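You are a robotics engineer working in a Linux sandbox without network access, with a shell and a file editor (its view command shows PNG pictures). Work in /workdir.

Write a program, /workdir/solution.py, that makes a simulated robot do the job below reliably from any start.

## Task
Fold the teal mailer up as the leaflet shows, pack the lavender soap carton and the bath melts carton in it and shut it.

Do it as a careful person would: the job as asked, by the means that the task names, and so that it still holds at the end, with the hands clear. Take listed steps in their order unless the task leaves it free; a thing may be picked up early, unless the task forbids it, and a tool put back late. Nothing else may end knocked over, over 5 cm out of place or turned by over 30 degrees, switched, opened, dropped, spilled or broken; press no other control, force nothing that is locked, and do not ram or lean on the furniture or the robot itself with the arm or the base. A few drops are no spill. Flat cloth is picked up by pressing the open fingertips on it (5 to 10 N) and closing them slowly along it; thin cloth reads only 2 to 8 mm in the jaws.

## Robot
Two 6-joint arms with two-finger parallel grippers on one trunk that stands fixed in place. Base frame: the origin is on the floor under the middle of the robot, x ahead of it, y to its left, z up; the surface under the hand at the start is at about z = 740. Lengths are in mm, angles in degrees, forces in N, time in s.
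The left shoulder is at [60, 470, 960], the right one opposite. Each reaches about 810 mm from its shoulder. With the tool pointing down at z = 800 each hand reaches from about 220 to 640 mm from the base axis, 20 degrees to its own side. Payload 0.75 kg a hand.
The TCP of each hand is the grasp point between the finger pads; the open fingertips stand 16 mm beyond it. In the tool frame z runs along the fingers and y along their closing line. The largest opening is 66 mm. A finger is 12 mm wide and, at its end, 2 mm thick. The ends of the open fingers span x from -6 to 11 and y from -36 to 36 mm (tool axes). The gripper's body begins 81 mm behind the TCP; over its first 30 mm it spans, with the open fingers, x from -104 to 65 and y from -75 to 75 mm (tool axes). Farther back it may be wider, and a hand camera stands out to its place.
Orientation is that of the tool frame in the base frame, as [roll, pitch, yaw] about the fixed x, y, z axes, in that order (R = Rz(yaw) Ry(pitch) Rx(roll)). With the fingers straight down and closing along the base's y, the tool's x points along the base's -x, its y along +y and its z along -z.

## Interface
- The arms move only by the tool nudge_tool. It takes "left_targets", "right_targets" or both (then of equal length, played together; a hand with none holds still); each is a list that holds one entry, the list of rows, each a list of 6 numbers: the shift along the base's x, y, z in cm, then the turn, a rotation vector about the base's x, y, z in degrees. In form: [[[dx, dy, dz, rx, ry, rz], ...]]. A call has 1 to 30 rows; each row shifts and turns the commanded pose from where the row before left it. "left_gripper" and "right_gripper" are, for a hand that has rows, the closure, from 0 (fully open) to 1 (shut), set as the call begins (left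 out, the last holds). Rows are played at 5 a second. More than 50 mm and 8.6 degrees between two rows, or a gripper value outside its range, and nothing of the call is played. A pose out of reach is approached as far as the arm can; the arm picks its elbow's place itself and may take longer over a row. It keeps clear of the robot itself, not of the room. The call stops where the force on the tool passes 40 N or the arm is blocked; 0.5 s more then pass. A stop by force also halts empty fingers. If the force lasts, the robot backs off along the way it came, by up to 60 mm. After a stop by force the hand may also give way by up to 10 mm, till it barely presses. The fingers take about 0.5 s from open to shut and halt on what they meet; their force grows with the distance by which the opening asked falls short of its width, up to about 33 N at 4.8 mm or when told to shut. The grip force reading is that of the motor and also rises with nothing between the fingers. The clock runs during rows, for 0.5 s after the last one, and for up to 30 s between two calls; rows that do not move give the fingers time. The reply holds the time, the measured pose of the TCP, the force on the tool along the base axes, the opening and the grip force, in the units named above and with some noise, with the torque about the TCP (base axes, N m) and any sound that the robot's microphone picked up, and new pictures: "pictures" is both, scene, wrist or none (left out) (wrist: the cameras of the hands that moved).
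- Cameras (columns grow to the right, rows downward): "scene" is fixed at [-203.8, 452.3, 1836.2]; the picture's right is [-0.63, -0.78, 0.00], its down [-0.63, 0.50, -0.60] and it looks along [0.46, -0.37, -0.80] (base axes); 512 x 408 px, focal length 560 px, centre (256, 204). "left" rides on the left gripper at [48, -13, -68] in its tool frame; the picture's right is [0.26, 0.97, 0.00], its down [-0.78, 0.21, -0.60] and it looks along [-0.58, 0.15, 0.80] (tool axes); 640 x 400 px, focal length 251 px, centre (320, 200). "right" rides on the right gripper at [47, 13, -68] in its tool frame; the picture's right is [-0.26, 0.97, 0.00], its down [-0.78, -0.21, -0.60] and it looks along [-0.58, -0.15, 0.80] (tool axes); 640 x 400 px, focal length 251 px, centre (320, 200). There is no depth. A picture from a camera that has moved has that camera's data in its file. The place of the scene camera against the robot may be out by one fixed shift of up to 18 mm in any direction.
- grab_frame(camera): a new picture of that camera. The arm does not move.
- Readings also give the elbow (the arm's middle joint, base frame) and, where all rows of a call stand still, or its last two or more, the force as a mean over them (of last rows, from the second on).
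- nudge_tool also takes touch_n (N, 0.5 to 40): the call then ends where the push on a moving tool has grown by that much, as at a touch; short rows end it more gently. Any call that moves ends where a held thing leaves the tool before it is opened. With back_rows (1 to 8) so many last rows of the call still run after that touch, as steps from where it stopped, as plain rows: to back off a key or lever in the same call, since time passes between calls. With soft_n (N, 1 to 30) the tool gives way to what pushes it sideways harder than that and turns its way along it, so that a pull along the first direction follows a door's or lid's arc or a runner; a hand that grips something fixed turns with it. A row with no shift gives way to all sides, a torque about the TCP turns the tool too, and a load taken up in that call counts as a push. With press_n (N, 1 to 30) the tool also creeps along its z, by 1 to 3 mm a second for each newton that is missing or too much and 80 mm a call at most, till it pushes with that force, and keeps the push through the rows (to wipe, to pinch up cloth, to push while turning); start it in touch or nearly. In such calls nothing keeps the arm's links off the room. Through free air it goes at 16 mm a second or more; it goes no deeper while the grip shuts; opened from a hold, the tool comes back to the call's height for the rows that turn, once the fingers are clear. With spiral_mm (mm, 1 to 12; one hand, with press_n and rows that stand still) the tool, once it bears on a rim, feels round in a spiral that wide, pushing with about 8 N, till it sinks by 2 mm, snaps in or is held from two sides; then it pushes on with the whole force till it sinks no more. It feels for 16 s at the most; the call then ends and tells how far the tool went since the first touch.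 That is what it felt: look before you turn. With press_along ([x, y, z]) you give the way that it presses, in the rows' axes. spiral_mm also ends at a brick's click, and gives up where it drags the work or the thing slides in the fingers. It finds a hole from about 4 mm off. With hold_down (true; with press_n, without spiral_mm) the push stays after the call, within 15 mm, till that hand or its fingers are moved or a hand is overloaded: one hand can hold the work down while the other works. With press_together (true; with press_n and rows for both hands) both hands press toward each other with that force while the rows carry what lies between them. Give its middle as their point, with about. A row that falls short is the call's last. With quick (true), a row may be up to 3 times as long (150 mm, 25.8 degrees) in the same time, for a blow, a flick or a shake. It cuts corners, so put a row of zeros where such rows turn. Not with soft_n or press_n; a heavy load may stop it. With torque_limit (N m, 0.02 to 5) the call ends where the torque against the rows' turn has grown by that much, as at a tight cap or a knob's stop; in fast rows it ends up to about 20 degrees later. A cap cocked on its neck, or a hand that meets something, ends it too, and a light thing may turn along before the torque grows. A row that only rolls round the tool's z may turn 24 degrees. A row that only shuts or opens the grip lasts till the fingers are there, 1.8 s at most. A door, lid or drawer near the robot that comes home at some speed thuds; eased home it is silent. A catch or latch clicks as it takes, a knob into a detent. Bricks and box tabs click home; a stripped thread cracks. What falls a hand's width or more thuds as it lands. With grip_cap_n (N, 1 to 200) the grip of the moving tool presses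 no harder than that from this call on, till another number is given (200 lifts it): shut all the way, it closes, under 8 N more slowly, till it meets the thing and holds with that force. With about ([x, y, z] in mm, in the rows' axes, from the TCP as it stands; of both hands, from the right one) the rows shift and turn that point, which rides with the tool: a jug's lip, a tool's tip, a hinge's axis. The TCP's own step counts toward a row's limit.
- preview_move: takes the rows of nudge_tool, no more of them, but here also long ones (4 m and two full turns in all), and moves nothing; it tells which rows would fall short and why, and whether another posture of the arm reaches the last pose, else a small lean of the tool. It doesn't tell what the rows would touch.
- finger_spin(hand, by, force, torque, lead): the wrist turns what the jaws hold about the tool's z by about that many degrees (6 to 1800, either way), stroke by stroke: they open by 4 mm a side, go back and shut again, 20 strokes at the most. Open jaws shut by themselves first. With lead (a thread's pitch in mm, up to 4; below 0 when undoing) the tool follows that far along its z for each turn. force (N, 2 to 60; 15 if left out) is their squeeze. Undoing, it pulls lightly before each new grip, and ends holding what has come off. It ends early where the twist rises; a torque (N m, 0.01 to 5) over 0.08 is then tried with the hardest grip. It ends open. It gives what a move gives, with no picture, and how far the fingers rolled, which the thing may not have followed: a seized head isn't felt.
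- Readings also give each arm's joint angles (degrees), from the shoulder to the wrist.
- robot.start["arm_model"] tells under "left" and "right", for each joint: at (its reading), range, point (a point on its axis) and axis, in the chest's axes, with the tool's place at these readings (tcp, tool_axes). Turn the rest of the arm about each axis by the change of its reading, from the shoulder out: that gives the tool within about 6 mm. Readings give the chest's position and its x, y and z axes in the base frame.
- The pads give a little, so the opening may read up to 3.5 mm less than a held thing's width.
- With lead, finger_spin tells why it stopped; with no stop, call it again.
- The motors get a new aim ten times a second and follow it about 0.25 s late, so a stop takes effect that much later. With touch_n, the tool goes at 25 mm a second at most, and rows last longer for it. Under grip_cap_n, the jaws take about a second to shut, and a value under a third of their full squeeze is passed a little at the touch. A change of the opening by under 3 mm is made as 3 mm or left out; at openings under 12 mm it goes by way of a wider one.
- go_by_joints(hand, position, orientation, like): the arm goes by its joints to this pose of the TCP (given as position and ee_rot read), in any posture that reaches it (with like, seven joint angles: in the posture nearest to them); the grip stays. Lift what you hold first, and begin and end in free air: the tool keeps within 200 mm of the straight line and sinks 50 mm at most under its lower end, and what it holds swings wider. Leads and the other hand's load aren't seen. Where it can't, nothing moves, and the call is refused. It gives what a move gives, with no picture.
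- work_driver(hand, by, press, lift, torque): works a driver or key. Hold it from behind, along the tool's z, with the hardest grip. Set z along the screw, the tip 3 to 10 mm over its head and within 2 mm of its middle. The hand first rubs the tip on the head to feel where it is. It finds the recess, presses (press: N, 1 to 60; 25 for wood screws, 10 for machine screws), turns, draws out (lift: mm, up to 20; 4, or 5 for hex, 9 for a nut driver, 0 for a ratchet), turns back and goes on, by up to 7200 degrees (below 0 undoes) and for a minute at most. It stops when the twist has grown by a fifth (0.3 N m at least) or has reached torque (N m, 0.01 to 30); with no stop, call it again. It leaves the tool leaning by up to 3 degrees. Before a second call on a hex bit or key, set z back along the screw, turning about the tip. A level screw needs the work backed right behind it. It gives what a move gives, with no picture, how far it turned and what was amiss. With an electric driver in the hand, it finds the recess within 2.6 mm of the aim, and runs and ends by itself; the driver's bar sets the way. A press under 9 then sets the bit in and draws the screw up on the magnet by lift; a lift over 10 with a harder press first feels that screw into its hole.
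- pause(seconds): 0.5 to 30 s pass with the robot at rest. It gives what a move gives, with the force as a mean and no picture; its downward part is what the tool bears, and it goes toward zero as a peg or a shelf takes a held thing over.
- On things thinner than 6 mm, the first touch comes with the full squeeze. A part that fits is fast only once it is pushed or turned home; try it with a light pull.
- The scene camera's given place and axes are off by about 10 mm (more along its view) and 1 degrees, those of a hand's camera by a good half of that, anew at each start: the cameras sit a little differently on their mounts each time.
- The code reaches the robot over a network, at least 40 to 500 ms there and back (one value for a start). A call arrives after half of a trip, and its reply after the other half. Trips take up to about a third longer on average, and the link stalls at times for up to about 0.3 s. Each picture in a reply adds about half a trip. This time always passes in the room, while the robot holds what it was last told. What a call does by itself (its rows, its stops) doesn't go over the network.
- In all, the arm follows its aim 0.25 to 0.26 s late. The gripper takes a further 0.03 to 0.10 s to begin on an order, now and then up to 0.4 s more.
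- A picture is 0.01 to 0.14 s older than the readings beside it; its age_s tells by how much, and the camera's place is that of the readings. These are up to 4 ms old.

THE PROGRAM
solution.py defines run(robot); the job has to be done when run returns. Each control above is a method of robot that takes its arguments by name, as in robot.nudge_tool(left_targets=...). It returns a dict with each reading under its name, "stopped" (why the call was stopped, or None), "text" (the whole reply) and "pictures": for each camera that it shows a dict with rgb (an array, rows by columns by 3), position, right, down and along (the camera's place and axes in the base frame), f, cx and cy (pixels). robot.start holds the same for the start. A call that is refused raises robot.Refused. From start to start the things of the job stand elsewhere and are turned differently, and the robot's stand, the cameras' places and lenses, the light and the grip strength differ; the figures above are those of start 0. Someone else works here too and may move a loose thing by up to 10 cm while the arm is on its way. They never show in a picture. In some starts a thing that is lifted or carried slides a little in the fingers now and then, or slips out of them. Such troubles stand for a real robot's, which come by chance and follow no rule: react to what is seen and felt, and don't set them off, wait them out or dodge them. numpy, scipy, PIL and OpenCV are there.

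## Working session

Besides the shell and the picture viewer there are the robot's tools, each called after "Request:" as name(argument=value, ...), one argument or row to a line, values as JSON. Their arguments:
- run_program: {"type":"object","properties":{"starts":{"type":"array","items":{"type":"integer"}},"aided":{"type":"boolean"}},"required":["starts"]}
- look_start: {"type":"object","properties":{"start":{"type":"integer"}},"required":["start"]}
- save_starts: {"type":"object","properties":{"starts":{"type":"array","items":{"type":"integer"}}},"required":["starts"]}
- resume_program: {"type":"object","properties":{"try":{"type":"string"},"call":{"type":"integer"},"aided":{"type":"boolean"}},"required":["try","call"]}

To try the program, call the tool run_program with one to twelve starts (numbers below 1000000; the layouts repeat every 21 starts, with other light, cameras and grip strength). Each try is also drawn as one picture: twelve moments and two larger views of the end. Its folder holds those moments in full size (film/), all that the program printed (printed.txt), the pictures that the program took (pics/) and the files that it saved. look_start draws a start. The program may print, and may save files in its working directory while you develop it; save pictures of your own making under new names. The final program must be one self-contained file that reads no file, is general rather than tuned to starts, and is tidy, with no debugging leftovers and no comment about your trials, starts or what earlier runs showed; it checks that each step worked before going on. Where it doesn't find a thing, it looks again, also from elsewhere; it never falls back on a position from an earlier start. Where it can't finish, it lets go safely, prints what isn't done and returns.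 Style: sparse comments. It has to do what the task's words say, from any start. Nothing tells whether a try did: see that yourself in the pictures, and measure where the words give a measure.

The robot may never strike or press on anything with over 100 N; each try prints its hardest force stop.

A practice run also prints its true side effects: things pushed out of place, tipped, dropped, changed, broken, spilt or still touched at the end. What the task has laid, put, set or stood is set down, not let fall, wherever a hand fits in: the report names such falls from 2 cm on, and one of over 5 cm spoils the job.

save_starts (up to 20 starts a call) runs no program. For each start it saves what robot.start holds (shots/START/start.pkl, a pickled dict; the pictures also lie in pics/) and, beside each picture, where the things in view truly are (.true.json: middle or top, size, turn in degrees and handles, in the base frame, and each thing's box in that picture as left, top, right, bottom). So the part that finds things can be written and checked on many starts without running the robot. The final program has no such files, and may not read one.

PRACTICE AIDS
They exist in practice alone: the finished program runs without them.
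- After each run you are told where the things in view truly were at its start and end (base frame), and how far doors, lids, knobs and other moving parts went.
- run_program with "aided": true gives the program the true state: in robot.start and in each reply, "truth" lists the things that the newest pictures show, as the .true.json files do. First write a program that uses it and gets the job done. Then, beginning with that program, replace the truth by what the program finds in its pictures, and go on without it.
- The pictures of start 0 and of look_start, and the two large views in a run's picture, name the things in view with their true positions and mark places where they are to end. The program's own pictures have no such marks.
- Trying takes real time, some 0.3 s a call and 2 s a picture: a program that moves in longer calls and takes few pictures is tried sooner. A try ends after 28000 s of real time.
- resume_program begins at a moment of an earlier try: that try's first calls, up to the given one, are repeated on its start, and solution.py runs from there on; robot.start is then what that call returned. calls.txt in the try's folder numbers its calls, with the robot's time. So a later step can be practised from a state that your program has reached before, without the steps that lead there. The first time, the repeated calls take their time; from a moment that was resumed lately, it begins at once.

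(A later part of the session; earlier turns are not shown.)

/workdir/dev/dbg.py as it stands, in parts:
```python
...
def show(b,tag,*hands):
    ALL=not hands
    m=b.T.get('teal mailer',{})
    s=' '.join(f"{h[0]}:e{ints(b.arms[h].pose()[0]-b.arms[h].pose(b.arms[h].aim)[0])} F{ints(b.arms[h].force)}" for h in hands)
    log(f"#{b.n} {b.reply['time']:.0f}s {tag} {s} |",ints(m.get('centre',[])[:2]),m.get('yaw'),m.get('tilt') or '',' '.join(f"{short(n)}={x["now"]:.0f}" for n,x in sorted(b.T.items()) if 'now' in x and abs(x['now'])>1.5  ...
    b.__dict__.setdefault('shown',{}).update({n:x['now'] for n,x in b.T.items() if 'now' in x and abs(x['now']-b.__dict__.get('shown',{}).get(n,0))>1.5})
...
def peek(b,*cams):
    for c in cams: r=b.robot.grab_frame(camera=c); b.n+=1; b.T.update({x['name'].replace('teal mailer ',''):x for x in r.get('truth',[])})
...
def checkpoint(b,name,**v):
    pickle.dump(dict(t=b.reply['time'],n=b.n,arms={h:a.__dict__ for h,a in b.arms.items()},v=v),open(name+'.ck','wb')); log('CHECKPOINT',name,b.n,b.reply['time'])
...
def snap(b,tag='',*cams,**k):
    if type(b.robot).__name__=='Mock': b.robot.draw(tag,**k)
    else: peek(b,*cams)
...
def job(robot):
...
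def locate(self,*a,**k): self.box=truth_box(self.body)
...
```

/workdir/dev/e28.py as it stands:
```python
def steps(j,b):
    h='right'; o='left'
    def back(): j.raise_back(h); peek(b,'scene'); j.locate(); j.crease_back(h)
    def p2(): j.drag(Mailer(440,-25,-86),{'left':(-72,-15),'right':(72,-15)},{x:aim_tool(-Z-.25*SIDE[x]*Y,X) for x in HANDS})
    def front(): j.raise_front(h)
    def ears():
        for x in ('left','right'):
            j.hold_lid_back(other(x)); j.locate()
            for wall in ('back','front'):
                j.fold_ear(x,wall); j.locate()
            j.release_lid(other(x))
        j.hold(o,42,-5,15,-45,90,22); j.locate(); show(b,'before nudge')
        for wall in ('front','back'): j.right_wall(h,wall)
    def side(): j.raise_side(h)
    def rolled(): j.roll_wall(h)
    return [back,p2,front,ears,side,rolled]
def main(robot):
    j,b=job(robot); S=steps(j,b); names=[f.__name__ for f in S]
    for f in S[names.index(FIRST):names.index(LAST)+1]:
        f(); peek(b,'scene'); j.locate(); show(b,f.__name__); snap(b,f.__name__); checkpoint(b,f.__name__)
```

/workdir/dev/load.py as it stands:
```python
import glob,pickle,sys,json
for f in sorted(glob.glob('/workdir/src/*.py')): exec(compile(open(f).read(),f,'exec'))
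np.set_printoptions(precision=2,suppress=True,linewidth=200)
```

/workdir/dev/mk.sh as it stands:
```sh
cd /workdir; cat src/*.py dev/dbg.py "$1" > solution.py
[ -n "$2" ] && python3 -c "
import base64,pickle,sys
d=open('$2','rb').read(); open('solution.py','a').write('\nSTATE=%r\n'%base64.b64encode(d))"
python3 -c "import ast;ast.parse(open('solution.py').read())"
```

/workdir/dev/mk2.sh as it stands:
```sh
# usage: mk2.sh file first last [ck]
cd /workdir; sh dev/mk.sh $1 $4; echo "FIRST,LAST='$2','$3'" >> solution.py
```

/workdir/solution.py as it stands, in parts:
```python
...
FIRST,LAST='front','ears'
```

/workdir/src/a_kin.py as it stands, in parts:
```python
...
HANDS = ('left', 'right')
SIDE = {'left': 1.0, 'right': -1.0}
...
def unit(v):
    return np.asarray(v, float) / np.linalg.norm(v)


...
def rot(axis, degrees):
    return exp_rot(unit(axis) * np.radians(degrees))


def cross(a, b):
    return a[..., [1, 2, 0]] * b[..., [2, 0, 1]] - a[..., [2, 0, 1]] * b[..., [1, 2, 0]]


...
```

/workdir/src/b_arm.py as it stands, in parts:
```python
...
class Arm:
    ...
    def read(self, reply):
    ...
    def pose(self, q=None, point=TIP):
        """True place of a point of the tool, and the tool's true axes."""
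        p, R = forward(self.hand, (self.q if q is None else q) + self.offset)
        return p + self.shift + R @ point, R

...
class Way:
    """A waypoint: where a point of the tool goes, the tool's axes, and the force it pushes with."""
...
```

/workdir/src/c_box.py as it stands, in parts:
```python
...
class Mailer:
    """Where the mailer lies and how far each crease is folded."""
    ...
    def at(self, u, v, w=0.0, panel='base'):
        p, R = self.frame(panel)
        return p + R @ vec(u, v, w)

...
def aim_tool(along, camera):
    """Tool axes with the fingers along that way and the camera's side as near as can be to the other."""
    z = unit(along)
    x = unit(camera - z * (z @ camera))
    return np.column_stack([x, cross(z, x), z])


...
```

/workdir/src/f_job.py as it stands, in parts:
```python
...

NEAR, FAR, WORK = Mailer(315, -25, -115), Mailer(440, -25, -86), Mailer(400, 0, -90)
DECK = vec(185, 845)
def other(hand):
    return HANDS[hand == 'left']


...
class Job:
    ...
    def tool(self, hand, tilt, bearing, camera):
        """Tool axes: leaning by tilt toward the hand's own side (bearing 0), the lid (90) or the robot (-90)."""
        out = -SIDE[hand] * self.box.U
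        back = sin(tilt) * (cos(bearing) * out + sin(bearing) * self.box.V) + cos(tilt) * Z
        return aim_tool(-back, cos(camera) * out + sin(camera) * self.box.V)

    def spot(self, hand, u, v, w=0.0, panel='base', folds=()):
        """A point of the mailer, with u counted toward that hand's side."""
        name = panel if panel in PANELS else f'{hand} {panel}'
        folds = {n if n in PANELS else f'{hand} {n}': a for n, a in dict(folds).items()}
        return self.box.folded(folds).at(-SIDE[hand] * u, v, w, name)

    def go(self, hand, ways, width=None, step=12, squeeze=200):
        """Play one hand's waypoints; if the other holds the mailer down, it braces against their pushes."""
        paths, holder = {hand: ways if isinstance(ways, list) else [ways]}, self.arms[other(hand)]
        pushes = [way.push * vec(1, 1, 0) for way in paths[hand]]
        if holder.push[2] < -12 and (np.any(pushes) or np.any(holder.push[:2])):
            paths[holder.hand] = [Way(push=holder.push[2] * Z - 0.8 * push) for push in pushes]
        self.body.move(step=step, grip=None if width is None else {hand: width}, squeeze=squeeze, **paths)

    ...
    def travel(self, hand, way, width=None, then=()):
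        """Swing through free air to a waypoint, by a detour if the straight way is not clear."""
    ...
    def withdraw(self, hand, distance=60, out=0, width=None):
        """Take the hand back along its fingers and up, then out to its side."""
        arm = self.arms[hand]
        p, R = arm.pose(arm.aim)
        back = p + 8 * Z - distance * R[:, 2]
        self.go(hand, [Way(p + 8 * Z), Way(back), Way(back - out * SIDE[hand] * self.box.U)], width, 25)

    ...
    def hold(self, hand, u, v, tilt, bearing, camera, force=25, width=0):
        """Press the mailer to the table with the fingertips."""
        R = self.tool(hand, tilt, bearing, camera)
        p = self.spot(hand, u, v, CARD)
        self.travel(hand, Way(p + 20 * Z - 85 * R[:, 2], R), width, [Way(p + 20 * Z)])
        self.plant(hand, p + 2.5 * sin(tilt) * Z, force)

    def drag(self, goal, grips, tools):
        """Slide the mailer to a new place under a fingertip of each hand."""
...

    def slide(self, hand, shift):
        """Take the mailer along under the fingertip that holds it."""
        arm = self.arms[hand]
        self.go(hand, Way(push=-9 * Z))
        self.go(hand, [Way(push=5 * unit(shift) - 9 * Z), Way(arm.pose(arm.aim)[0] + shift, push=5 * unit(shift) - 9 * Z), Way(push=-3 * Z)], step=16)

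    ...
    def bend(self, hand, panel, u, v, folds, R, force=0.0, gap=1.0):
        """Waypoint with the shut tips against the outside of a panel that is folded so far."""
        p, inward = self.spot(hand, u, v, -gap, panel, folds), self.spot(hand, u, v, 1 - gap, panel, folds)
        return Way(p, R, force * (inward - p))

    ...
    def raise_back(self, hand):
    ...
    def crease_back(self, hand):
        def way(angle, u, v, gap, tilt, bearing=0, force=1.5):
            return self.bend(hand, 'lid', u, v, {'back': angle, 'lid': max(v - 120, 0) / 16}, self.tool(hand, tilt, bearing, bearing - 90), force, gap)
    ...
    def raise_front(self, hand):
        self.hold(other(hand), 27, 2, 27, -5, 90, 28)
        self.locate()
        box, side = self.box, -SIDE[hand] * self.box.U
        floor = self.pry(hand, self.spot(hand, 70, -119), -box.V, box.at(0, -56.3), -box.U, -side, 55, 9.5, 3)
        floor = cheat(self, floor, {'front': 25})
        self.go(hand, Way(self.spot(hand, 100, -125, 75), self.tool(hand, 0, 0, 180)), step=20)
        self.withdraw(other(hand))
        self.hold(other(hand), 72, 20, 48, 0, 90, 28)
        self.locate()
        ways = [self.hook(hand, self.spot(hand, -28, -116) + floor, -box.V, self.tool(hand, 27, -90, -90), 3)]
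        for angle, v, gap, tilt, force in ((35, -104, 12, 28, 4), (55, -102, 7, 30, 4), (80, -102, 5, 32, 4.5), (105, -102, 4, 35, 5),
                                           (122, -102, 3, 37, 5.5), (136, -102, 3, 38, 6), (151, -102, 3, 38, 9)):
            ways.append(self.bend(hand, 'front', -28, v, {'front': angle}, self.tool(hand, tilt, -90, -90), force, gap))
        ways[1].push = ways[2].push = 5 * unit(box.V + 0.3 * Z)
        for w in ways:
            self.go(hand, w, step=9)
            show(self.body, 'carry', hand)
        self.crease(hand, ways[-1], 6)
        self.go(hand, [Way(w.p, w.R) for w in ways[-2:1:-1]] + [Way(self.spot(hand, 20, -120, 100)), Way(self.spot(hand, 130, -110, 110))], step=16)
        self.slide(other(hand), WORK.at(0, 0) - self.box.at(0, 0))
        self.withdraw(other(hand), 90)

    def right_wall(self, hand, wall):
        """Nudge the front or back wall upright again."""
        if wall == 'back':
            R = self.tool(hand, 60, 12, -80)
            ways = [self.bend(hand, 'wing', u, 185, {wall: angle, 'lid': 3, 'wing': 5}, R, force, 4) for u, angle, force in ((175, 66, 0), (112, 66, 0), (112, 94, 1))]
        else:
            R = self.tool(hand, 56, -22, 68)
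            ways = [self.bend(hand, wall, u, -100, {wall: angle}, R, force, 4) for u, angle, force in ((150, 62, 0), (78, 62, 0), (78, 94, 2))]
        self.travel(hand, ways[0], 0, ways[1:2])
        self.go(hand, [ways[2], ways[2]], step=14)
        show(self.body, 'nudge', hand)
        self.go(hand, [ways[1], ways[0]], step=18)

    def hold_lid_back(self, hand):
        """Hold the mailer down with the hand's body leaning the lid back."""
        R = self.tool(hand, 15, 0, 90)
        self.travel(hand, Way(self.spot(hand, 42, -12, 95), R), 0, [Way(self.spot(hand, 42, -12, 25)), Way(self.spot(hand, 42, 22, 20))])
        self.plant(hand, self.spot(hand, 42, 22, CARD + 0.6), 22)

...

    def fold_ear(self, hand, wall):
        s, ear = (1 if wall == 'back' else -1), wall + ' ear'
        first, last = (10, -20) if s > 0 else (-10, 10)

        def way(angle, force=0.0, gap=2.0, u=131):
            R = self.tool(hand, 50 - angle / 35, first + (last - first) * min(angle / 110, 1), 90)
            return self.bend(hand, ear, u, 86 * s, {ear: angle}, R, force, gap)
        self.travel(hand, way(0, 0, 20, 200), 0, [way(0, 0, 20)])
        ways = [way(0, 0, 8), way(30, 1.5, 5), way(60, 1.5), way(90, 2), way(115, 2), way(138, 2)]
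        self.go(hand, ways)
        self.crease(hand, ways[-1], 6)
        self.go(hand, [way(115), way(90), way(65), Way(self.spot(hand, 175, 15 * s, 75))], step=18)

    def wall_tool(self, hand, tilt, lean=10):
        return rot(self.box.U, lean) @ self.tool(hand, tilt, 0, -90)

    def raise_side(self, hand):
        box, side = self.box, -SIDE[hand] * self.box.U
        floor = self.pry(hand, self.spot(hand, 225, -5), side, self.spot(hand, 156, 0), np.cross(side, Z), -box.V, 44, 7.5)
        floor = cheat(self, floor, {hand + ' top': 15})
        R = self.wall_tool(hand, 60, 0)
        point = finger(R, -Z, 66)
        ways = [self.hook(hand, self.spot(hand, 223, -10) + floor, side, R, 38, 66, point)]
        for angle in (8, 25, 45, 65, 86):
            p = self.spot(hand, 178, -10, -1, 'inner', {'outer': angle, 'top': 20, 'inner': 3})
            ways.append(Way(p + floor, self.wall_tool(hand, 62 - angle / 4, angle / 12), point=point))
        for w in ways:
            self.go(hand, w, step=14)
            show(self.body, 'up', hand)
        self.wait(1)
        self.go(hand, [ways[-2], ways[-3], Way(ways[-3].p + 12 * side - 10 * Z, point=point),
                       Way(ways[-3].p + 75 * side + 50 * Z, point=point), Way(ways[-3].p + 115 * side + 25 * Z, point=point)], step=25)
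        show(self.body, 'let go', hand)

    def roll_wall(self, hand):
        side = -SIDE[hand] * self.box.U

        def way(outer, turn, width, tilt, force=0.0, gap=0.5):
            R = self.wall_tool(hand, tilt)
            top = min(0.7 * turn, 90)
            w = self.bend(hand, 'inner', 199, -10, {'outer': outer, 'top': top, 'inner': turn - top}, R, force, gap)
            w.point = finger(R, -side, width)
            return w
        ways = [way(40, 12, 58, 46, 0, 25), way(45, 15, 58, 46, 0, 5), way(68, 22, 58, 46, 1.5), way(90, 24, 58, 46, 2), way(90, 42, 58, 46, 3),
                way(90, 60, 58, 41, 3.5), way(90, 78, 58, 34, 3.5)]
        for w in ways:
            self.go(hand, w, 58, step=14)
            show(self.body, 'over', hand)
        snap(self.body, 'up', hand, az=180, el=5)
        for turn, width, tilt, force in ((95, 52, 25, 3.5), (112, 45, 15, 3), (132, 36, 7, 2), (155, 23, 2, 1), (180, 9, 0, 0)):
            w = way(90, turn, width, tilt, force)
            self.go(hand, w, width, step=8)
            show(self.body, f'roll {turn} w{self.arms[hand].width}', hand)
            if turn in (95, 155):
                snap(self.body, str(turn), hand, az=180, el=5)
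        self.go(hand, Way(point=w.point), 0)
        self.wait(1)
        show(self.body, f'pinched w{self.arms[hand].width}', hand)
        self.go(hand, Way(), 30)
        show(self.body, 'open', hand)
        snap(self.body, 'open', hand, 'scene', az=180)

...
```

```bash
cd /workdir; python3 - <<'E'
s=open('src/f_job.py').read()
s=s.replace('''        first, last = (10, -20) if s > 0 else (-10, 10)
''','''        first, last = (10, -15) if s > 0 else (-10, 5)
''')
s=s.replace('''            R = self.tool(hand, 50 - angle / 35, first + (last - first) * min(angle / 110, 1), 90)''','''            bearing = first + (last - first) * min(angle / 110, 1)
            R = self.tool(hand, 52 - angle / 20, bearing, bearing)''')
s=s.replace("self.travel(hand, way(0, 0, 20, 200), 0, [way(0, 0, 20)])","self.travel(hand, way(0, 0, 18, 175), 0, [way(0, 0, 18)])")
open('src/f_job.py','w').write(s)
E
sh dev/mk2.sh dev/e28.py ears rolled; python3 dev/mock.py "x=415,y=-5,yaw=-86,stiff=1.2,folds={'back':86,'front':84}" | tail -42
```

```text
#11 32s crease 2.0 short -1.8 l:e8,8,-2 F-3,5,2 | 420,-7 -87.0  BW=72 FW=84 LBE=131 r_cam~right wing:2 l_fingerm~left back ear:2 l_tipm~left back ear:2 l_tipp~left back ear:2 l_rail~left wing:8
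#15 46s crease 2.0 short -1.4 l:e-2,0,-1 F-1,4,2 | 420,-7 -86.7  LBE=76 LFE=140 l_rail~left wing:1 l_tipp~left back ear:2 l_tipm~left back ear:2 r_cam~right wing:1 l_fingerp~left front ear:2 l_tipp~left front ear:2 l_tipm~left front ear:2
#25 78s crease 2.0 short -1.7 r:e-2,3,-1 F-4,-2,3 | 428,-14 -80.6  BW=69 LFE=82 RBE=139 l_tipp~left front ear:1 l_tipm~left front ear:1 r_cam~right wing:1 l_cam~left wing:2 r_fingerp~right back ear:4 r_tipp~right back ear:6 r_tipm~right back ear:2
#30 92s crease 2.9 short -4.6 r:e-5,1,-1 F3,0,0 | 429,-13 -80.7  FW=80 RBE=81 RFE=143 l_cam~left wing:2 r_tipp~right back ear:1 r_tipm~right back ear:1 r_fingerm~right front ear:3 r_tipm~right front ear:3 r_tipp~right front ear:3
#36 106s before nudge  | 439,-5 -88.6  BW=86 FW=75 LBE=76 LFE=82 RBE=81 RFE=83 l_cam~left wing:2 r_tipp~right front ear:1 r_tipm~right front ear:1 l_fingerm~front:2 l_carrm~front:21
#39 116s nudge r:e-3,-1,-3 F-5,-2,-1 | 446,0 -84.4   l_carrm~front:21 r_fingerm~front:10
#43 131s nudge r:e4,-3,-3 F8,1,-3 | 445,0 -85.3  BW=92 FW=78 L=8 RLW=16 l_carrm~front:4 r_fingerm~front:5 r_fingerp~right wing:2 r_tipp~right wing:2 r_tipm~right wing:2
#45 133s ears  | 444,0 -85.4  BW=86 FW=78 LBE=76 LFE=82 RBE=81 RFE=83 RLW=4 l_carrm~front:1 r_tipp~right wing:12 r_tipm~right wing:2 r_fingerp~right wing:14
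CHECKPOINT ears 45 132.8
#51 145s pried 0.1 floor 0.4 r:e2,-1,-1 F-2,-9,8 | 448,6 -81.8  FW=80 RIW=4 RLW=8 RWT=7 l_carrm~front:1 r_tipm~table:13 r_tipm~right inner:9 r_bracket~right wing:12
#53 150s low r:e0,0,0 F-3,-1,2 | 448,7 -81.7  RLW=4 l_carrm~front:1 r_bracket~right wing:8
#54 151s up r:e1,-1,0 F-3,-2,2 | 448,7 -81.7  RIW=5 ROW=2 RWT=9 l_carrm~front:1 r_fingerm~right inner:1
#55 152s up r:e2,-2,-1 F4,0,-2 | 448,7 -81.7  RIW=8 ROW=6 RWT=13 l_carrm~front:1 r_fingerm~right inner:1
#56 153s up r:e2,-3,-2 F5,1,-3 | 448,8 -81.5  ROW=21 l_carrm~front:1 r_fingerm~right inner:1 r_tipm~right inner:2
#57 154s up r:e3,-4,-2 F1,-1,-3 | 448,8 -81.3  ROW=39 l_carrm~front:1 r_tipm~right inner:3
#58 156s up r:e5,-5,-2 F0,-2,-3 | 448,9 -81.3  BW=84 RBE=84 RIW=7 ROW=57 l_carrm~front:1 r_tipm~right inner:4
#59 157s up r:e6,-6,-1 F-2,-4,1 | 448,9 -81.3  RBE=87 RFE=87 ROW=78 l_carrm~front:1 r_tipm~right inner:3
#61 161s let go r:e0,0,0 F1,0,1 | 448,9 -81.3  BW=86 RBE=81 RFE=83 RIW=4 ROW=39 RWT=7 l_carrm~front:1 r_tipm~right inner:3
#62 161s side  | 448,9 -81.3  BW=86 FW=81 LBE=76 LFE=82 RBE=81 RFE=83 RIW=4 RLW=4 ROW=39 RWT=7 
CHECKPOINT side 62 160.7
#63 163s over r:e0,0,0 F-3,-1,2 | 448,9 -81.3   l_carrm~front:1
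#64 164s over r:e0,-1,0 F-1,-1,-1 | 448,9 -81.3  ROW=45 l_carrm~front:1 r_fingerp~right inner:0
#65 165s over r:e0,0,0 F0,-2,-2 | 448,9 -81.3  BW=84 RBE=86 RIW=8 ROW=69 RWT=12 r_fingerp~right inner:1 l_carrm~front:1 r_tipp~right inner:2
#66 166s over r:e1,-1,0 F-2,-4,2 | 447,9 -81.3  RBE=89 RFE=89 RIW=10 ROW=90 RWT=15 l_carrm~front:1 r_tipp~right inner:3
#67 167s over r:e1,-1,0 F-2,-5,3 | 447,9 -81.3  RIW=15 RWT=25 l_carrm~front:1 r_tipp~right inner:4
#68 168s over r:e1,-1,0 F-2,-4,4 | 447,9 -81.3  RIW=17 RWT=42 r_tipp~right inner:4 l_carrm~front:1
#69 169s over r:e1,-1,0 F-2,-4,4 | 447,9 -81.3  RFE=91 RIW=20 RWT=56 l_carrm~front:2 r_tipp~right inner:4
#70 170s roll 95 w52.1 r:e1,-1,1 F-5,-4,5 | 447,9 -81.3  RIW=26 RWT=68 l_carrm~front:3 r_tipp~right inner:5
#71 172s roll 112 w45.1 r:e4,-3,3 F-2,-5,4 | 447,9 -81.3  RFE=89 RIW=32 ROW=87 RWT=79 l_carrm~front:3 r_tipp~right inner:6 r_tipm~right outer:3 r_bracket~right wing:4 r_bracket~lid:3
#72 172s roll 132 w36.3 r:e13,-6,11 F-3,-8,7 | 448,10 -80.6  BW=82 RIW=50 RWT=76 l_carrm~front:4 r_bracket~lid:9 r_bracket~right wing:13 r_tipp~right inner:9
#73 174s roll 155 w23.7 r:e15,-3,19 F-5,-11,14 | 449,10 -79.9  FW=81 RIW=69 RWT=73 l_carrm~front:3 r_bracket~lid:10 r_bracket~right wing:12 r_tipp~right inner:12 l_rail~r_rail:17
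#74 174s roll 180 w10.8 r:e15,3,24 F-1,-7,25 | 449,12 -79.6  RIW=105 ROW=89 RWT=71 l_rail~r_rail:45 l_carrm~front:1 r_bracket~lid:8 r_tipp~right inner:18
#76 176s pinched w9.6 r:e15,3,24 F-1,-5,26 | 450,12 -79.5  RIW=108 l_rail~r_rail:39 l_carrm~front:1 r_bracket~lid:13 r_tipp~right inner:46
#77 177s open r:e15,3,24 F1,-4,22 | 450,12 -79.4  RIW=79 ROW=86 RWT=61 l_rail~r_rail:26 r_bracket~lid:13 r_tipp~right inner:46
#78 177s rolled  | 450,12 -79.4  BW=82 FW=82 LBE=76 LFE=82 RBE=89 RFE=89 RIW=79 RLW=4 ROW=86 RWT=61 
CHECKPOINT rolled 78 177.1
  {'left': array([  53.,   48.,   75.,   -7.,   44., -113.]), 'right': array([46., 45., 70., -6., 54., 44.])} real 43s
```

```bash
cd /workdir; python3 - <<'E'
s=open('src/f_job.py').read()
a=s.index("    def hold_lid_back"); b=s.index("    def fold_ear")
s=s[:a]+'''    def hold_floor(self, hand):
        self.hold(hand, 46, 0, 18, -12, 90, 24)

    def lean(self, hand, degrees):
        """Rock the holding hand toward the lid, whose wings then stand back from the ears."""
        arm = self.arms[hand]
        self.go(hand, Way(R=rot(self.box.U, -degrees) @ arm.pose(arm.aim)[1], push=arm.push))

'''+s[b:]
s=s.replace('''        first, last = (10, -15) if s > 0 else (-10, 5)
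''','''        first, last = (10, -20) if s > 0 else (-10, 5)
''')
s=s.replace("R = self.tool(hand, 52 - angle / 20, bearing, bearing)","R = self.tool(hand, 50 - angle / 35, bearing, 90 if s > 0 else bearing)")
s=s.replace("def wall_tool(self, hand, tilt, lean=10):","def wall_tool(self, hand, tilt, lean=18):")
s=s.replace("self.spot(hand, 225, -5), side, self.spot(hand, 156, 0), np.cross(side, Z), -box.V, 44, 7.5)","self.spot(hand, 225, -8), side, self.spot(hand, 156, 0), np.cross(side, Z), box.V, 44, 7.5)")
s=s.replace("self.wall_tool(hand, 62 - angle / 4, angle / 12)","self.wall_tool(hand, 62 - angle / 4, angle / 5)")
s=s.replace("w = self.bend(hand, 'inner', 199, -10,","w = self.bend(hand, 'inner', 199, -13,")
s=s.replace("(132, 36, 7, 2), (155, 23, 2, 1), (180, 9, 0, 0)","(132, 36, 9, 2), (155, 23, 5, 1), (180, 9, 3, 0)")
open('src/f_job.py','w').write(s)
open('dev/e28.py','w').write('''def steps(j,b):
    h='right'; o='left'
    def back(): j.raise_back(h); peek(b,'scene'); j.locate(); j.crease_back(h)
    def p2(): j.drag(FAR,{'left':(-72,-15),'right':(72,-15)},{x:aim_tool(-Z-.25*SIDE[x]*Y,X) for x in HANDS})
    def front(): j.raise_front(h)
    def ears():
        for x in ('left','right'):
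            j.hold_floor(other(x)); j.lean(other(x),16); j.locate(); show(b,'leant')
            for wall in ('back','front'):
                j.fold_ear(x,wall); j.locate()
            j.lean(other(x),-16)
            if x=='left': j.withdraw(other(x),80,130)
    def nudge():
        for wall in ('front','back'): j.right_wall(h,wall)
    def side(): j.raise_side(h)
    def rolled(): j.roll_wall(h)
    return [back,p2,front,ears,nudge,side,rolled]
def main(robot):
    j,b=job(robot); S=steps(j,b); names=[f.__name__ for f in S]
    for f in S[names.index(FIRST):names.index(LAST)+1]:
        f(); peek(b,'scene'); j.locate(); show(b,f.__name__); snap(b,f.__name__); checkpoint(b,f.__name__)
''')
E
sh dev/mk2.sh dev/e28.py ears rolled; python3 dev/mock.py "x=415,y=-5,yaw=-86,stiff=1.2,folds={'back':86,'front':84}" | tail -42
```

```text
#8 16s leant  | 415,-5 -86.0  BW=73 FW=84 r_cam~right wing:1
#12 36s crease 2.0 short -1.0 l:e3,3,-1 F-3,4,2 | 415,-5 -86.1  LBE=140 r_cam~right wing:1 l_fingerp~left back ear:2 r_cam~lid:1 l_tipp~left back ear:2 l_tipm~left back ear:2
#17 59s crease 2.0 short -1.4 l:e-1,-1,-1 F-1,3,3 | 416,-5 -85.8  FW=82 LBE=82 LFE=140 l_tipp~left back ear:2 l_tipm~left back ear:2 r_cam~right wing:1 l_fingerp~left front ear:2 l_tipp~left front ear:3 l_tipm~left front ear:3
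#25 77s leant  | 415,-7 -85.8 2 BW=79 FW=84 LBE=80 LFE=82 L=-3 l_tipp~left front ear:1 l_tipm~left front ear:1 r_cam~lid:1 r_cam~right wing:1 l_carrm~left front ear:12 l_cam~left wing:9 l_carrm~left back ear:23 l_cam~lid:6
#29 99s crease 2.0 short -0.7 r:e0,0,-3 F-3,-3,-1 | 416,-7 -86.0  BW=72 LBE=76 RBE=136 l_cam~lid:4 l_cam~left wing:6 l_carrm~left back ear:19 r_fingerm~right back ear:3 r_tipm~right back ear:4 r_tipp~right back ear:3
#35 123s crease 2.6 short -2.6 r:e-2,2,0 F0,-3,2 | 418,-5 -86.3  BW=75 FW=82 RBE=79 RFE=141 r_tipp~right back ear:2 r_tipm~right back ear:2 l_carrm~left back ear:10 l_cam~left wing:6 l_cam~lid:5 r_fingerm~right front ear:3 r_tipm~right front ear:3 r_tipp~right front ear:3
#38 126s ears  | 418,-5 -86.3  BW=86 FW=84 LBE=82 LFE=82 RBE=79 RFE=83 l_cam~lid:4 r_tipp~right front ear:1 r_tipm~right front ear:1 l_carrm~left back ear:10
CHECKPOINT ears 38 126.2
#41 137s nudge r:e-1,-2,-3 F-3,-3,-2 | 418,-3 -85.4  FW=92 r_tipm~front:7
#45 152s nudge r:e3,-1,-2 F8,2,-3 | 418,-1 -85.6  BW=91 FW=84 L=3 RLW=15 r_tipm~front:3 r_fingerp~right wing:2 l_cam~lid:7 r_tipp~right wing:2 r_tipm~right wing:3
#47 155s nudge  | 418,-1 -85.6  BW=86 FW=84 LBE=82 LFE=82 RBE=79 RFE=83 RLW=4 l_cam~lid:6 r_tipp~right wing:3 r_tipm~right wing:3 r_fingerp~right wing:1
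CHECKPOINT nudge 47 154.6
#54 171s pried 14.7 floor 0.4 r:e-11,17,-2 F-3,-3,1 | 419,0 -84.2  RIW=7 RWT=9 r_tipp~table:25 r_tipp~right inner:10
#57 182s low r:e0,0,0 F-3,-1,2 | 419,2 -84.2  RWT=15 
#58 183s up r:e0,0,0 F-3,-1,2 | 419,2 -84.2   
#59 184s up r:e2,-2,-1 F4,0,-3 | 419,2 -84.2  RIW=9 ROW=4 RWT=18 r_fingerm~right inner:0 r_tipm~right inner:2
#60 185s up r:e4,-4,-2 F5,-1,-2 | 419,2 -84.1  RIW=12 ROW=17 RWT=22 r_tipm~right inner:4
#61 186s up r:e6,-7,-1 F1,-3,0 | 419,3 -84.1  RIW=13 ROW=33 RWT=24 r_tipm~right inner:5
#62 187s up r:e9,-7,1 F2,-3,0 | 419,3 -84.1  BW=83 RBE=82 ROW=52 r_tipm~right inner:6
#63 189s up r:e9,-6,4 F2,-3,1 | 419,3 -84.2  RBE=87 RFE=87 ROW=73 RWT=25 r_tipm~right inner:7
#65 192s let go r:e0,0,0 F1,0,1 | 419,3 -84.2  BW=85 RBE=79 RFE=83 RIW=7 ROW=36 RWT=15 r_tipm~right inner:7
#66 192s side  | 419,3 -84.2  BW=85 FW=84 LBE=82 LFE=82 RBE=79 RFE=83 RIW=7 RLW=4 ROW=36 RWT=15 
CHECKPOINT side 66 192.4
#67 194s over r:e0,0,0 F-2,-1,2 | 419,3 -84.2   
#68 196s over r:e0,0,0 F-1,-1,-1 | 419,3 -84.2  ROW=40 r_fingerp~right inner:0 r_tipp~right inner:0
#69 197s over r:e1,0,1 F1,-2,-1 | 419,3 -84.2  BW=83 RBE=84 RFE=85 RIW=12 ROW=63 RWT=22 r_tipp~right inner:2
#70 198s over r:e3,0,2 F0,-3,3 | 419,3 -84.3  RBE=88 RFE=88 RIW=18 ROW=78 RWT=30 r_tipp~right inner:4
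#71 199s over r:e2,1,3 F-5,-3,4 | 419,3 -84.3  RIW=22 ROW=80 RWT=38 r_tipp~right inner:6
#72 200s over r:e3,0,2 F1,-3,3 | 419,3 -84.4  RIW=27 RWT=47 r_tipp~right inner:6 r_tipm~right outer:3
#73 201s over r:e4,-2,1 F0,-3,4 | 419,3 -84.4  RIW=31 RWT=60 r_tipp~right inner:6 r_tipm~right outer:2
#74 202s roll 95 w52.1 r:e6,-4,1 F-6,-3,4 | 418,3 -84.4  RIW=33 ROW=82 RWT=69 r_tipp~right inner:5
#75 203s roll 112 w45.1 r:e6,-4,2 F1,-3,4 | 418,3 -84.5  RIW=38 RWT=78 r_tipp~right inner:6
#76 204s roll 132 w36.2 r:e7,-2,4 F-7,-4,8 | 418,3 -84.5  RIW=47 ROW=86 RWT=84 r_tipp~right inner:7
#77 205s roll 155 w23.4 r:e8,-2,6 F4,-3,2 | 418,3 -84.5  RBE=89 RFE=89 RIW=63 ROW=88 RWT=91 r_tipp~right inner:7
   ! 78 click
#78 206s roll 180 w9.9 r:e8,0,7 F-1,-1,11 | 418,3 -84.6  BW=85 RIW=89 r_tipp~right inner:7 r_fingerp~right inner:4
#80 208s pinched w9.0 r:e8,-1,7 F3,2,5 | 418,3 -84.5   r_tipp~right inner:15 r_fingerp~right inner:20
#81 209s open r:e1,1,1 F1,1,1 | 418,3 -84.5  RIW=84 RWT=84 r_tipp~right inner:15 r_fingerp~right inner:19
#82 209s rolled  | 418,3 -84.5  BW=85 FW=84 LBE=82 LFE=82 RBE=89 RFE=89 RIW=84 RLW=4 ROW=88 RWT=84 
CHECKPOINT rolled 82 208.6
  {'left': array([  48.,   45.,   83.,   13.,   37., -137.]), 'right': array([ 51.,  38.,  90., -17.,  38.,  58.])} real 40s
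```

```bash
cd /workdir; python3 - <<'E'
s=open('src/f_job.py').read()
s=s.replace("self.hold(hand, 46, 0, 18, -12, 90, 24)","self.hold(hand, 40, 0, 15, -12, 90, 24)")
s=s.replace("(132, 36, 9, 2), (155, 23, 5, 1), (180, 9, 3, 0)","(132, 36, 11, 2), (155, 23, 9, 1), (180, 9, 7, 0)")
open('src/f_job.py','w').write(s)
E
sh dev/mk2.sh dev/e28.py back rolled; python3 dev/mock.py "x=303,y=-20,yaw=-108,stiff=1.2" | cut -c1-200 | grep -v "carry\| up \| over " | tail -42; sh dev/mk2.sh dev/e28.py back rolled runs/026_start15/p1.ck
```

```text
#15 34s pried 20.1 floor 0.4 r:e-15,17,-1 F2,2,0 | 303,-20 -108.0  BW=14 r_tipm~table:14 r_tipm~right wing:11
#17 41s low r:e0,0,0 F-3,-1,2 | 303,-20 -108.0  BW=5 
#19 48s 90 r:e3,-2,-1 F3,2,0 | 303,-20 -108.0  BW=88 L=8 r_fingerm~tuck:2 r_tipm~tuck:3
#20 51s rel r:e0,0,0 F3,1,-1 | 302,-20 -108.1  BW=44 r_tipm~tuck:3 r_fingerm~tuck:1
#35 83s crease 14.2 short 4.3 r:e0,2,5 F5,-4,16 | 361,-19 -111.1  BW=146 LBE=-7 RBE=-7 r_fingerp~tuck:2 r_tipp~tuck:1 r_tipm~tuck:1 r_tipp~lid:5 r_tipm~lid:5 r_tipp~back:14 r_tipm~back:14
#38 91s back  | 359,-18 -110.9  BW=86 r_tipp~back:9 r_tipm~back:9 r_tipp~lid:1 r_tipm~lid:1
CHECKPOINT back 38 91.3
#58 132s dragged l:e11,7,0 F-5,4,7 r:e-1,-1,0 F-10,-3,10 | 457,-10 -89.7  BW=76 L=42 r_cam~right wing:34 r_cam~tuck:7 l_cam~left wing:1 l_motor~tuck:4
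#61 135s p2  | 481,-7 -92.4  BW=82 L=44 l_motor~tuck:4 l_cam~left wing:0 l_tipp~base:3 l_tipm~base:3 r_cam~right wing:1 l_cam~lid:1 r_rail~tuck:1
CHECKPOINT p2 61 134.9
   ! 68 force
EXC Failed('force') main:856 front:840 raise_front:593 hold:480 plant:472 go:419 move:753 move:275
 l_carrp~tuck:8 l_rail~tuck:14 r_tipp~right front ear:0 r_tipm~right front ear:0 {'left': array([  41.,   56.,   63.,   28.,   45., -159.]), 'right': array([  39.,   30.,   86.,   13.,   55., -148.])}
```

```bash
cd /workdir; sed -i "s/{x:aim_tool(-Z-.25\*SIDE\[x\]\*Y,X) for x in HANDS}/{x:aim_tool(-Z-.22*SIDE[x]*Y+.2*j.box.V,j.box.V+X) for x in HANDS}/" dev/e28.py
sh dev/mk2.sh dev/e28.py p2 rolled; python3 dev/mock.py "x=359,y=-18,yaw=-111,stiff=1.2,folds={'back':86}" | cut -c1-200 | grep -v "carry\| up \| over " | tail -42; sh dev/mk2.sh dev/e28.py back rolled runs/026_start15/p1.ck
```

```text
#16 29s dragged l:e6,6,0 F-5,4,8 r:e0,-3,0 F-8,-3,11 | 440,-23 -92.2  BW=86 
#19 32s p2  | 439,-23 -92.0  BW=86 l_tipp~base:4 l_tipm~base:4
CHECKPOINT p2 19 32.2
#31 62s pried 15.3 floor 0.4 r:e18,-12,-6 F-5,-4,1 | 440,-24 -91.0  BW=83 FW=22 r_tipm~table:27 r_tipm~front:12 r_motor~tuck:0
#42 94s low r:e0,0,0 F-2,-4,2 | 440,-23 -91.1  BW=86 FW=25 
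   ! 45 force
EXC Failed('force') main:856 front:840 raise_front:608 go:419 move:753 move:275
 r_fingerp~front:15 r_fingerm~front:15 r_tipp~front:18 r_tipm~front:16 {'left': array([ 33.,  51.,  85.,  74.,  42., 154.]), 'right': array([ 70.,  47.,  76., -35.,  53.,  91.])} real 24s
```

```bash
cd /workdir; python3 - <<'E'
s=open('src/f_job.py').read()
a=s.index("        for angle, v, gap, tilt, force in ((35"); b=s.index("        for w in ways:\n            self.go(hand, w, step=9)")
s=s[:a]+'''        for angle, below in ((38, 21), (52, 19), (66, 18)):
            ways.append(self.bend(hand, 'front', -28, -119, {'front': angle}, self.tool(hand, 30, -90, -90), 4, 0))
            ways[-1].p += floor - below * Z - 2 * box.V
        for angle, tilt, force in ((85, 32, 4.5), (105, 35, 5), (122, 37, 5.5), (136, 38, 6), (151, 38, 9)):
            ways.append(self.bend(hand, 'front', -28, -102, {'front': angle}, self.tool(hand, tilt, -90, -90), force, 4))
'''+s[b:]
s=s.replace("for w in ways[-2:1:-1]] + [Way(self.spot(hand, 20, -120, 100))","for w in ways[-2:2:-1]] + [Way(self.spot(hand, 20, -120, 100))")
open('src/f_job.py','w').write(s)
E
sh dev/mk2.sh dev/e28.py front rolled; python3 dev/mock.py "x=439,y=-23,yaw=-92,stiff=1.2,folds={'back':86}" | cut -c1-200 | grep -v " up \| over \|CHECK" | tail -42; sh dev/mk2.sh dev/e28.py back rolled runs/026_start15/p1.ck
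```

```text
#14 32s pried 15.3 floor 0.4 r:e19,-12,-5 F-5,-4,1 | 440,-24 -91.0  BW=83 FW=22 r_tipm~table:30 r_tipm~front:12
#24 64s low r:e0,0,0 F-2,-4,2 | 440,-23 -91.1  BW=86 FW=25 r_motor~tuck:0
#25 64s carry r:e-2,0,-1 F-6,-7,3 | 440,-23 -91.1   r_fingerp~front:3 r_fingerm~front:3
#26 66s carry r:e-3,0,5 F-6,-1,2 | 440,-23 -91.2  FW=34 r_fingerp~front:3 r_fingerm~front:3 r_tipp~front:8 r_tipm~front:7
#27 66s carry r:e-10,4,7 F-12,-9,6 | 440,-22 -91.2  FW=39 r_tipp~front:10 r_tipm~front:10
#28 68s carry r:e14,-4,8 F-1,-2,-1 | 440,-22 -91.2  FW=25 r_tipp~front:8 r_tipm~front:8
#29 69s carry r:e16,-8,3 F-2,-5,1 | 440,-22 -91.2   
#30 70s carry r:e16,-10,1 F-2,-5,1 | 440,-22 -91.1   
#31 71s carry r:e14,-11,-2 F-2,-5,1 | 440,-22 -91.1   
#32 72s carry r:e11,-11,-5 F-3,-5,2 | 440,-22 -91.1   
#33 73s carry r:e10,-14,-10 F-3,-5,2 | 440,-22 -91.0   
#34 79s crease 9.0 short -14.1 r:e11,-14,-10 F-2,-4,1 | 440,-23 -90.9   
#39 90s front  | 408,-1 -88.4  BW=86 FW=25 
#45 105s leant  | 408,-1 -88.4  BW=73 FW=25 r_cam~right wing:1 r_cam~lid:0
#48 118s crease 2.0 short -0.9 l:e3,2,-1 F-3,4,2 | 408,-1 -88.5  LBE=140 r_cam~right wing:1 l_fingerp~left back ear:3 r_cam~lid:1 l_tipp~left back ear:2 l_tipm~left back ear:2
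   ! 51 force
EXC Failed('force') main:857 ears:846 fold_ear:645 travel:448 move:754 move:275
 l_tipp~left back ear:2 l_tipm~left back ear:2 r_cam~right wing:1 l_tipp~table:27 l_tipm~table:27 {'left': array([  32.,   33.,  137.,  128.,   45., -170.]), 'right': array([  44.,   54.,   63.,   22.
```

```bash
cd /workdir; python3 - <<'E'
s=open('src/f_job.py').read()
s=s.replace("for angle, below in ((38, 21), (52, 19), (66, 18)):","for angle, below in ((38, 26), (52, 25), (66, 21)):")
s=s.replace('''            ways[-1].p += floor - below * Z - 2 * box.V
''','''            ways[-1].p += floor - below * Z - 2 * box.V
            ways[-1].push = 4.5 * unit(box.V + 0.4 * Z)
''')
open('src/f_job.py','w').write(s)
E
sh dev/mk2.sh dev/e28.py front rolled; python3 dev/mock.py "x=439,y=-23,yaw=-92,stiff=1.2,folds={'back':86}" | cut -c1-200 | grep -v " up \| over \|CHECK" | tail -42; sh dev/mk2.sh dev/e28.py back rolled runs/026_start15/p1.ck
```

```text
#14 32s pried 15.3 floor 0.4 r:e19,-12,-5 F-5,-4,1 | 440,-24 -91.0  BW=83 FW=22 r_tipm~table:30 r_tipm~front:12
#24 64s low r:e0,0,0 F-2,-4,2 | 440,-23 -91.1  BW=86 FW=25 r_motor~tuck:0
#25 64s carry r:e-2,0,-1 F-6,-7,3 | 440,-23 -91.1   r_fingerp~front:3 r_fingerm~front:3
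#26 66s carry r:e1,-1,4 F-7,-1,3 | 440,-23 -91.1  FW=37 r_fingerp~front:8 r_fingerm~front:4
#27 66s carry r:e-7,5,8 F-2,-1,-3 | 440,-22 -91.1  FW=44 r_fingerp~front:23 r_fingerm~front:22 r_tipp~front:15 r_tipm~front:14
#28 68s carry r:e-7,9,10 F-4,0,-3 | 441,-23 -90.6  FW=59 r_tipp~front:13 r_tipm~front:14
#29 69s carry r:e-4,3,0 F-6,-2,-5 | 444,-24 -89.2  FW=78 r_tipp~front:6 r_tipm~front:5
#30 70s carry r:e-2,1,-1 F-8,-6,9 | 445,-25 -88.0  FW=97 r_tipp~front:5 r_tipm~front:5
#31 71s carry r:e1,0,1 F-10,-2,-1 | 447,-25 -87.1  FW=115 r_tipp~front:5 r_tipm~front:5
#32 72s carry r:e6,-2,3 F-3,-6,9 | 447,-25 -86.6  FW=130 r_tipp~front:6 r_tipm~front:6
#33 73s carry r:e7,-4,5 F0,-9,18 | 449,-26 -85.5  FW=142 LFE=-3 RFE=-3 r_tipp~front:9 r_tipm~front:9
#34 79s crease 9.0 short -4.2 r:e12,-7,2 F2,-3,17 | 460,-27 -79.1   r_tipp~front:10 r_tipm~front:10
#39 90s front  | 425,-5 -77.7  BW=86 FW=83 r_tipp~front:9 r_tipm~front:9 l_carrm~left back ear:1
#45 105s leant  | 425,-5 -77.7  BW=73 FW=83 r_cam~right wing:1
#48 117s crease 2.0 short -1.6 l:e3,3,0 F-4,4,2 | 425,-5 -77.8  LBE=141 r_cam~right wing:1 l_fingerp~left back ear:2 r_cam~lid:1 l_tipp~left back ear:2 l_tipm~left back ear:2
#53 140s crease 2.0 short -2.1 l:e-2,-1,-1 F-1,3,3 | 426,-6 -77.5  FW=81 LBE=82 LFE=140 l_tipp~left back ear:2 l_tipm~left back ear:2 r_cam~right wing:1 l_fingerp~left front ear:2 l_tipp~left front ea
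#61 159s leant  | 425,-7 -77.5  BW=72 FW=83 LBE=82 LFE=82 l_tipp~left front ear:1 l_tipm~left front ear:1 r_cam~lid:1 r_cam~right wing:1 l_cam~left wing:2 l_cam~lid:0
#65 181s crease 2.0 short -1.0 r:e0,0,-2 F-3,-3,3 | 425,-6 -77.2  RBE=139 l_cam~left wing:3 l_cam~lid:1 r_fingerm~right back ear:3 r_tipm~right back ear:4 r_tipp~right back ear:3
#71 204s crease 3.3 short -5.6 r:e-5,2,-1 F3,-1,-1 | 426,-5 -77.3  FW=80 RBE=80 RFE=144 l_cam~left wing:2 r_tipp~right back ear:2 r_tipm~right back ear:2 r_fingerm~right front ear:2 r_tipm~right front
#74 208s ears  | 426,-4 -77.3  BW=86 FW=83 LBE=82 LFE=82 RBE=80 RFE=84 r_tipp~right front ear:1 r_tipm~right front ear:1 l_cam~left wing:2
#77 219s nudge r:e0,-2,-2 F-8,0,2 | 426,-3 -76.4  FW=92 r_tipm~front:8
EXC Failed('the right arm cannot reach [ 565. -152.  861.]') main:858 nudge:851 right_wall:625 travel:436 posture:160
 r_tipm~front:6 {'left': array([  50.,   47.,   77.,    6.,   41., -122.]), 'right': array([ 24.,  33., 128., 109.,  47., 113.])} real 49s
```

```bash
cd /workdir; python3 - <<'E'
s=open('src/f_job.py').read()
s=s.replace('''        self.slide(other(hand), WORK.at(0, 0) - self.box.at(0, 0))
        self.withdraw(other(hand), 90)''','''        self.withdraw(other(hand), 90)''')
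s=s.replace('''    def slide(self''','''    def shift(self, goal):
        """Drag the mailer, with its back wall up, by its side flaps."""
        tools = {h: aim_tool(-Z - 0.2 * SIDE[h] * Y + 0.17 * self.box.V, self.box.V + X) for h in HANDS}
        self.drag(goal, {h: (-SIDE[h] * 120, -5) for h in HANDS}, tools)

    def slide(self''')
s=s.replace("Mailer(440, -25, -86), Mailer(400, 0, -90)","Mailer(440, -25, -89), Mailer(405, 0, -90)")
open('src/f_job.py','w').write(s)
s=open('dev/e28.py').read()
a=s.index("    def p2"); b=s.index("    def front")
s=s[:a]+"    def p2(): j.shift(FAR)\n"+s[b:]
s=s.replace("    def ears():","    def p3(): j.shift(WORK)\n    def ears():").replace("front,ears","front,p3,ears")
open('dev/e28.py','w').write(s)
E
sh dev/mk2.sh dev/e28.py p2 rolled; python3 dev/mock.py "x=359,y=-18,yaw=-111,stiff=1.2,folds={'back':86}" | cut -c1-200 | grep -v " up \| over \|CHECK\|carry\|roll " | tail -42; sh dev/mk2.sh dev/e28.py back rolled runs/026_start15/p1.ck
```

```text
#15 27s dragged l:e6,4,0 F-5,3,7 r:e0,-2,0 F-8,-2,9 | 439,-23 -92.2  BW=86 r_bracket~deck:8
#18 29s p2  | 438,-23 -92.0  BW=86 l_tipp~left outer:3 l_tipm~left outer:3
#30 59s pried 15.3 floor 0.4 r:e18,-12,-6 F-5,-4,1 | 439,-23 -91.1  BW=83 FW=22 r_tipm~table:27 r_tipm~front:12
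#41 91s low r:e0,0,0 F-2,-4,2 | 439,-23 -91.2  BW=86 FW=25 
#51 106s crease 9.0 short -4.0 r:e13,-7,2 F3,-4,17 | 458,-27 -79.8   r_tipp~front:10 r_tipm~front:10
#54 115s front  | 458,-25 -79.3  BW=86 FW=83 r_tipp~front:9 r_tipm~front:9
#71 152s dragged l:e1,1,0 F6,-5,10 r:e2,-1,0 F8,0,9 | 409,-3 -89.4   
#74 154s p3  | 409,-3 -89.4  BW=86 FW=83 
#79 163s leant  | 409,-3 -89.4  BW=72 FW=83 r_cam~right wing:1 r_cam~lid:0
#83 184s crease 2.0 short -0.6 l:e3,3,-1 F-3,4,2 | 409,-3 -89.4  LBE=140 r_cam~right wing:1 l_fingerp~left back ear:2 r_cam~lid:1 l_tipp~left back ear:2 l_tipm~left back ear:3
#89 208s crease 2.5 short -2.1 l:e-2,-1,-1 F-1,3,2 | 410,-3 -89.1  FW=81 LBE=81 LFE=140 l_tipp~left back ear:2 l_tipm~left back ear:2 r_cam~right wing:1 l_fingerp~left front ear:2 l_tipp~left front ea
#97 226s leant  | 408,-5 -89.1  BW=71 FW=83 LBE=81 LFE=82 l_tipp~left front ear:1 l_tipm~left front ear:1 r_cam~right wing:1 r_cam~lid:1 l_cam~left wing:2
#101 247s crease 2.0 short -0.8 r:e0,0,-2 F-3,-4,-1 | 409,-4 -88.8  BW=70 RBE=138 l_cam~left wing:3 l_cam~lid:1 r_fingerm~right back ear:3 r_tipm~right back ear:5 r_tipp~right back ear:3
#107 271s crease 2.6 short -2.4 r:e-2,1,-1 F-1,-4,1 | 411,-3 -88.9  FW=81 RBE=80 RFE=141 l_cam~left wing:2 r_tipp~right back ear:2 r_tipm~right back ear:2 r_fingerm~right front ear:2 r_tipm~right fron
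#110 275s ears  | 411,-3 -88.9  BW=86 FW=84 LBE=81 LFE=82 RBE=80 RFE=83 r_tipp~right front ear:1 r_tipm~right front ear:1 l_cam~left wing:2
   ! 112 force
EXC Failed('force') main:863 nudge:856 right_wall:629 travel:448 move:759 move:275
 r_bracket~deck:59 {'left': array([  49.,   46.,   79.,   10.,   42., -137.]), 'right': array([ 36.,  29., 140., 142.,  47.,  94.])} real 59s
```

```bash
cd /workdir; python3 - <<'E'
s=open('src/f_job.py').read()
s=s.replace("aim_tool(-Z - 0.2 * SIDE[h] * Y + 0.17 * self.box.V, self.box.V + X)","aim_tool(-Z - 0.2 * SIDE[h] * Y + 0.17 * self.box.V, SIDE[h] * (Y - self.box.U))")
s=s.replace("R = self.tool(hand, 56, -22, 68)","R = self.tool(hand, 56, -22, -22)")
open('src/f_job.py','w').write(s)
E
sh dev/mk2.sh dev/e28.py p2 p2; python3 dev/mock.py "x=359,y=-18,yaw=-111,stiff=1.2,folds={'back':86}" | cut -c1-200; sh dev/mk2.sh dev/e28.py p3 rolled; python3 dev/mock.py "x=455,y=-25,yaw=-82,stiff=1.2,folds={'back':86,'front':84}" | cut -c1-200 | grep -v " up \| over \|CHECK\|carry\|roll \|crease" | tail -42; sh dev/mk2.sh dev/e28.py back rolled runs/026_start15/p1.ck
```

```text
#16 28s dragged l:e5,4,0 F-5,3,8 r:e0,-2,0 F-8,-2,10 | 437,-24 -92.7  BW=82 r_rail~right wing:1
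#19 31s p2  | 437,-24 -92.1  BW=86 l_tipp~left outer:3 l_tipm~left outer:3 r_rail~right wing:0
CHECKPOINT p2 19 31.2
  {'left': array([ 42.,  26.,  94.,   7.,  44., -64.]), 'right': array([ 41.,  24.,  96.,   0.,  48., -40.])} real 6s
#16 28s dragged l:e1,0,0 F7,-5,10 r:e2,-2,0 F8,0,9 | 408,-2 -89.3  BW=86 FW=84 
#19 31s p3  | 408,-2 -89.3  BW=86 FW=84 
#24 41s leant  | 408,-2 -89.3  BW=73 FW=84 r_cam~right wing:1 r_cam~lid:1
#42 102s leant  | 408,-5 -89.1  BW=72 FW=84 LBE=81 LFE=81 l_tipp~left front ear:1 l_tipm~left front ear:1 r_cam~right wing:1 r_cam~lid:1 l_cam~left wing:2 l_cam~lid:1
#54 150s ears  | 409,-3 -88.8  BW=86 FW=84 LBE=81 LFE=81 RBE=80 RFE=81 r_tipp~right front ear:1 r_tipm~right front ear:1 l_cam~left wing:2
#56 153s nudge r:e1,-2,-1 F-1,-2,-2 | 409,-2 -88.5  FW=92 r_fingerm~front:4 r_tipp~front:3 r_tipm~front:2
#60 165s nudge r:e4,-3,-2 F7,1,-4 | 409,-1 -88.6  BW=89 FW=84 L=3 RLW=19 r_tipp~front:2 r_tipm~front:1 r_fingerm~front:1 r_fingerp~right wing:3 l_cam~lid:8 l_cam~left wing:2 r_tipp~right wing:3 r_tipm
#62 167s nudge  | 409,-1 -88.6  BW=86 FW=84 LBE=81 LFE=81 RBE=80 RFE=81 RLW=6 l_cam~lid:4 r_tipp~right wing:2 r_tipm~right wing:2 l_cam~left wing:2 r_fingerp~right wing:1
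#68 183s pried 12.6 floor 0.4 r:e-10,15,-3 F-3,-3,1 | 410,0 -87.3  RIW=7 RWT=9 r_tipp~table:28 r_tipp~right inner:10
#72 194s low r:e0,0,0 F-2,-1,2 | 410,1 -87.1  RWT=15 
#80 205s let go r:e0,0,0 F1,0,1 | 410,3 -87.3  BW=85 RBE=80 RFE=81 RIW=7 ROW=37 RWT=15 r_tipm~right inner:6
#81 205s side  | 410,3 -87.3  BW=85 FW=84 LBE=81 LFE=81 RBE=80 RFE=81 RIW=7 RLW=6 ROW=37 RWT=15 
#95 220s pinched w11.2 r:e7,0,6 F4,4,6 | 410,3 -87.4   r_tipp~right inner:10 r_fingerp~right inner:26
#96 221s open r:e2,4,4 F3,3,2 | 409,3 -87.4  RIW=72 RWT=83 r_tipp~right inner:9 r_fingerp~right inner:26
#97 221s rolled  | 409,3 -87.4  BW=85 FW=84 LBE=81 LFE=81 RBE=89 RFE=89 RIW=72 RLW=6 ROW=88 RWT=83 
  {'left': array([  49.,   46.,   79.,   11.,   42., -137.]), 'right': array([ 52.,  36.,  95., -16.,  33.,  61.])} real 52s
```

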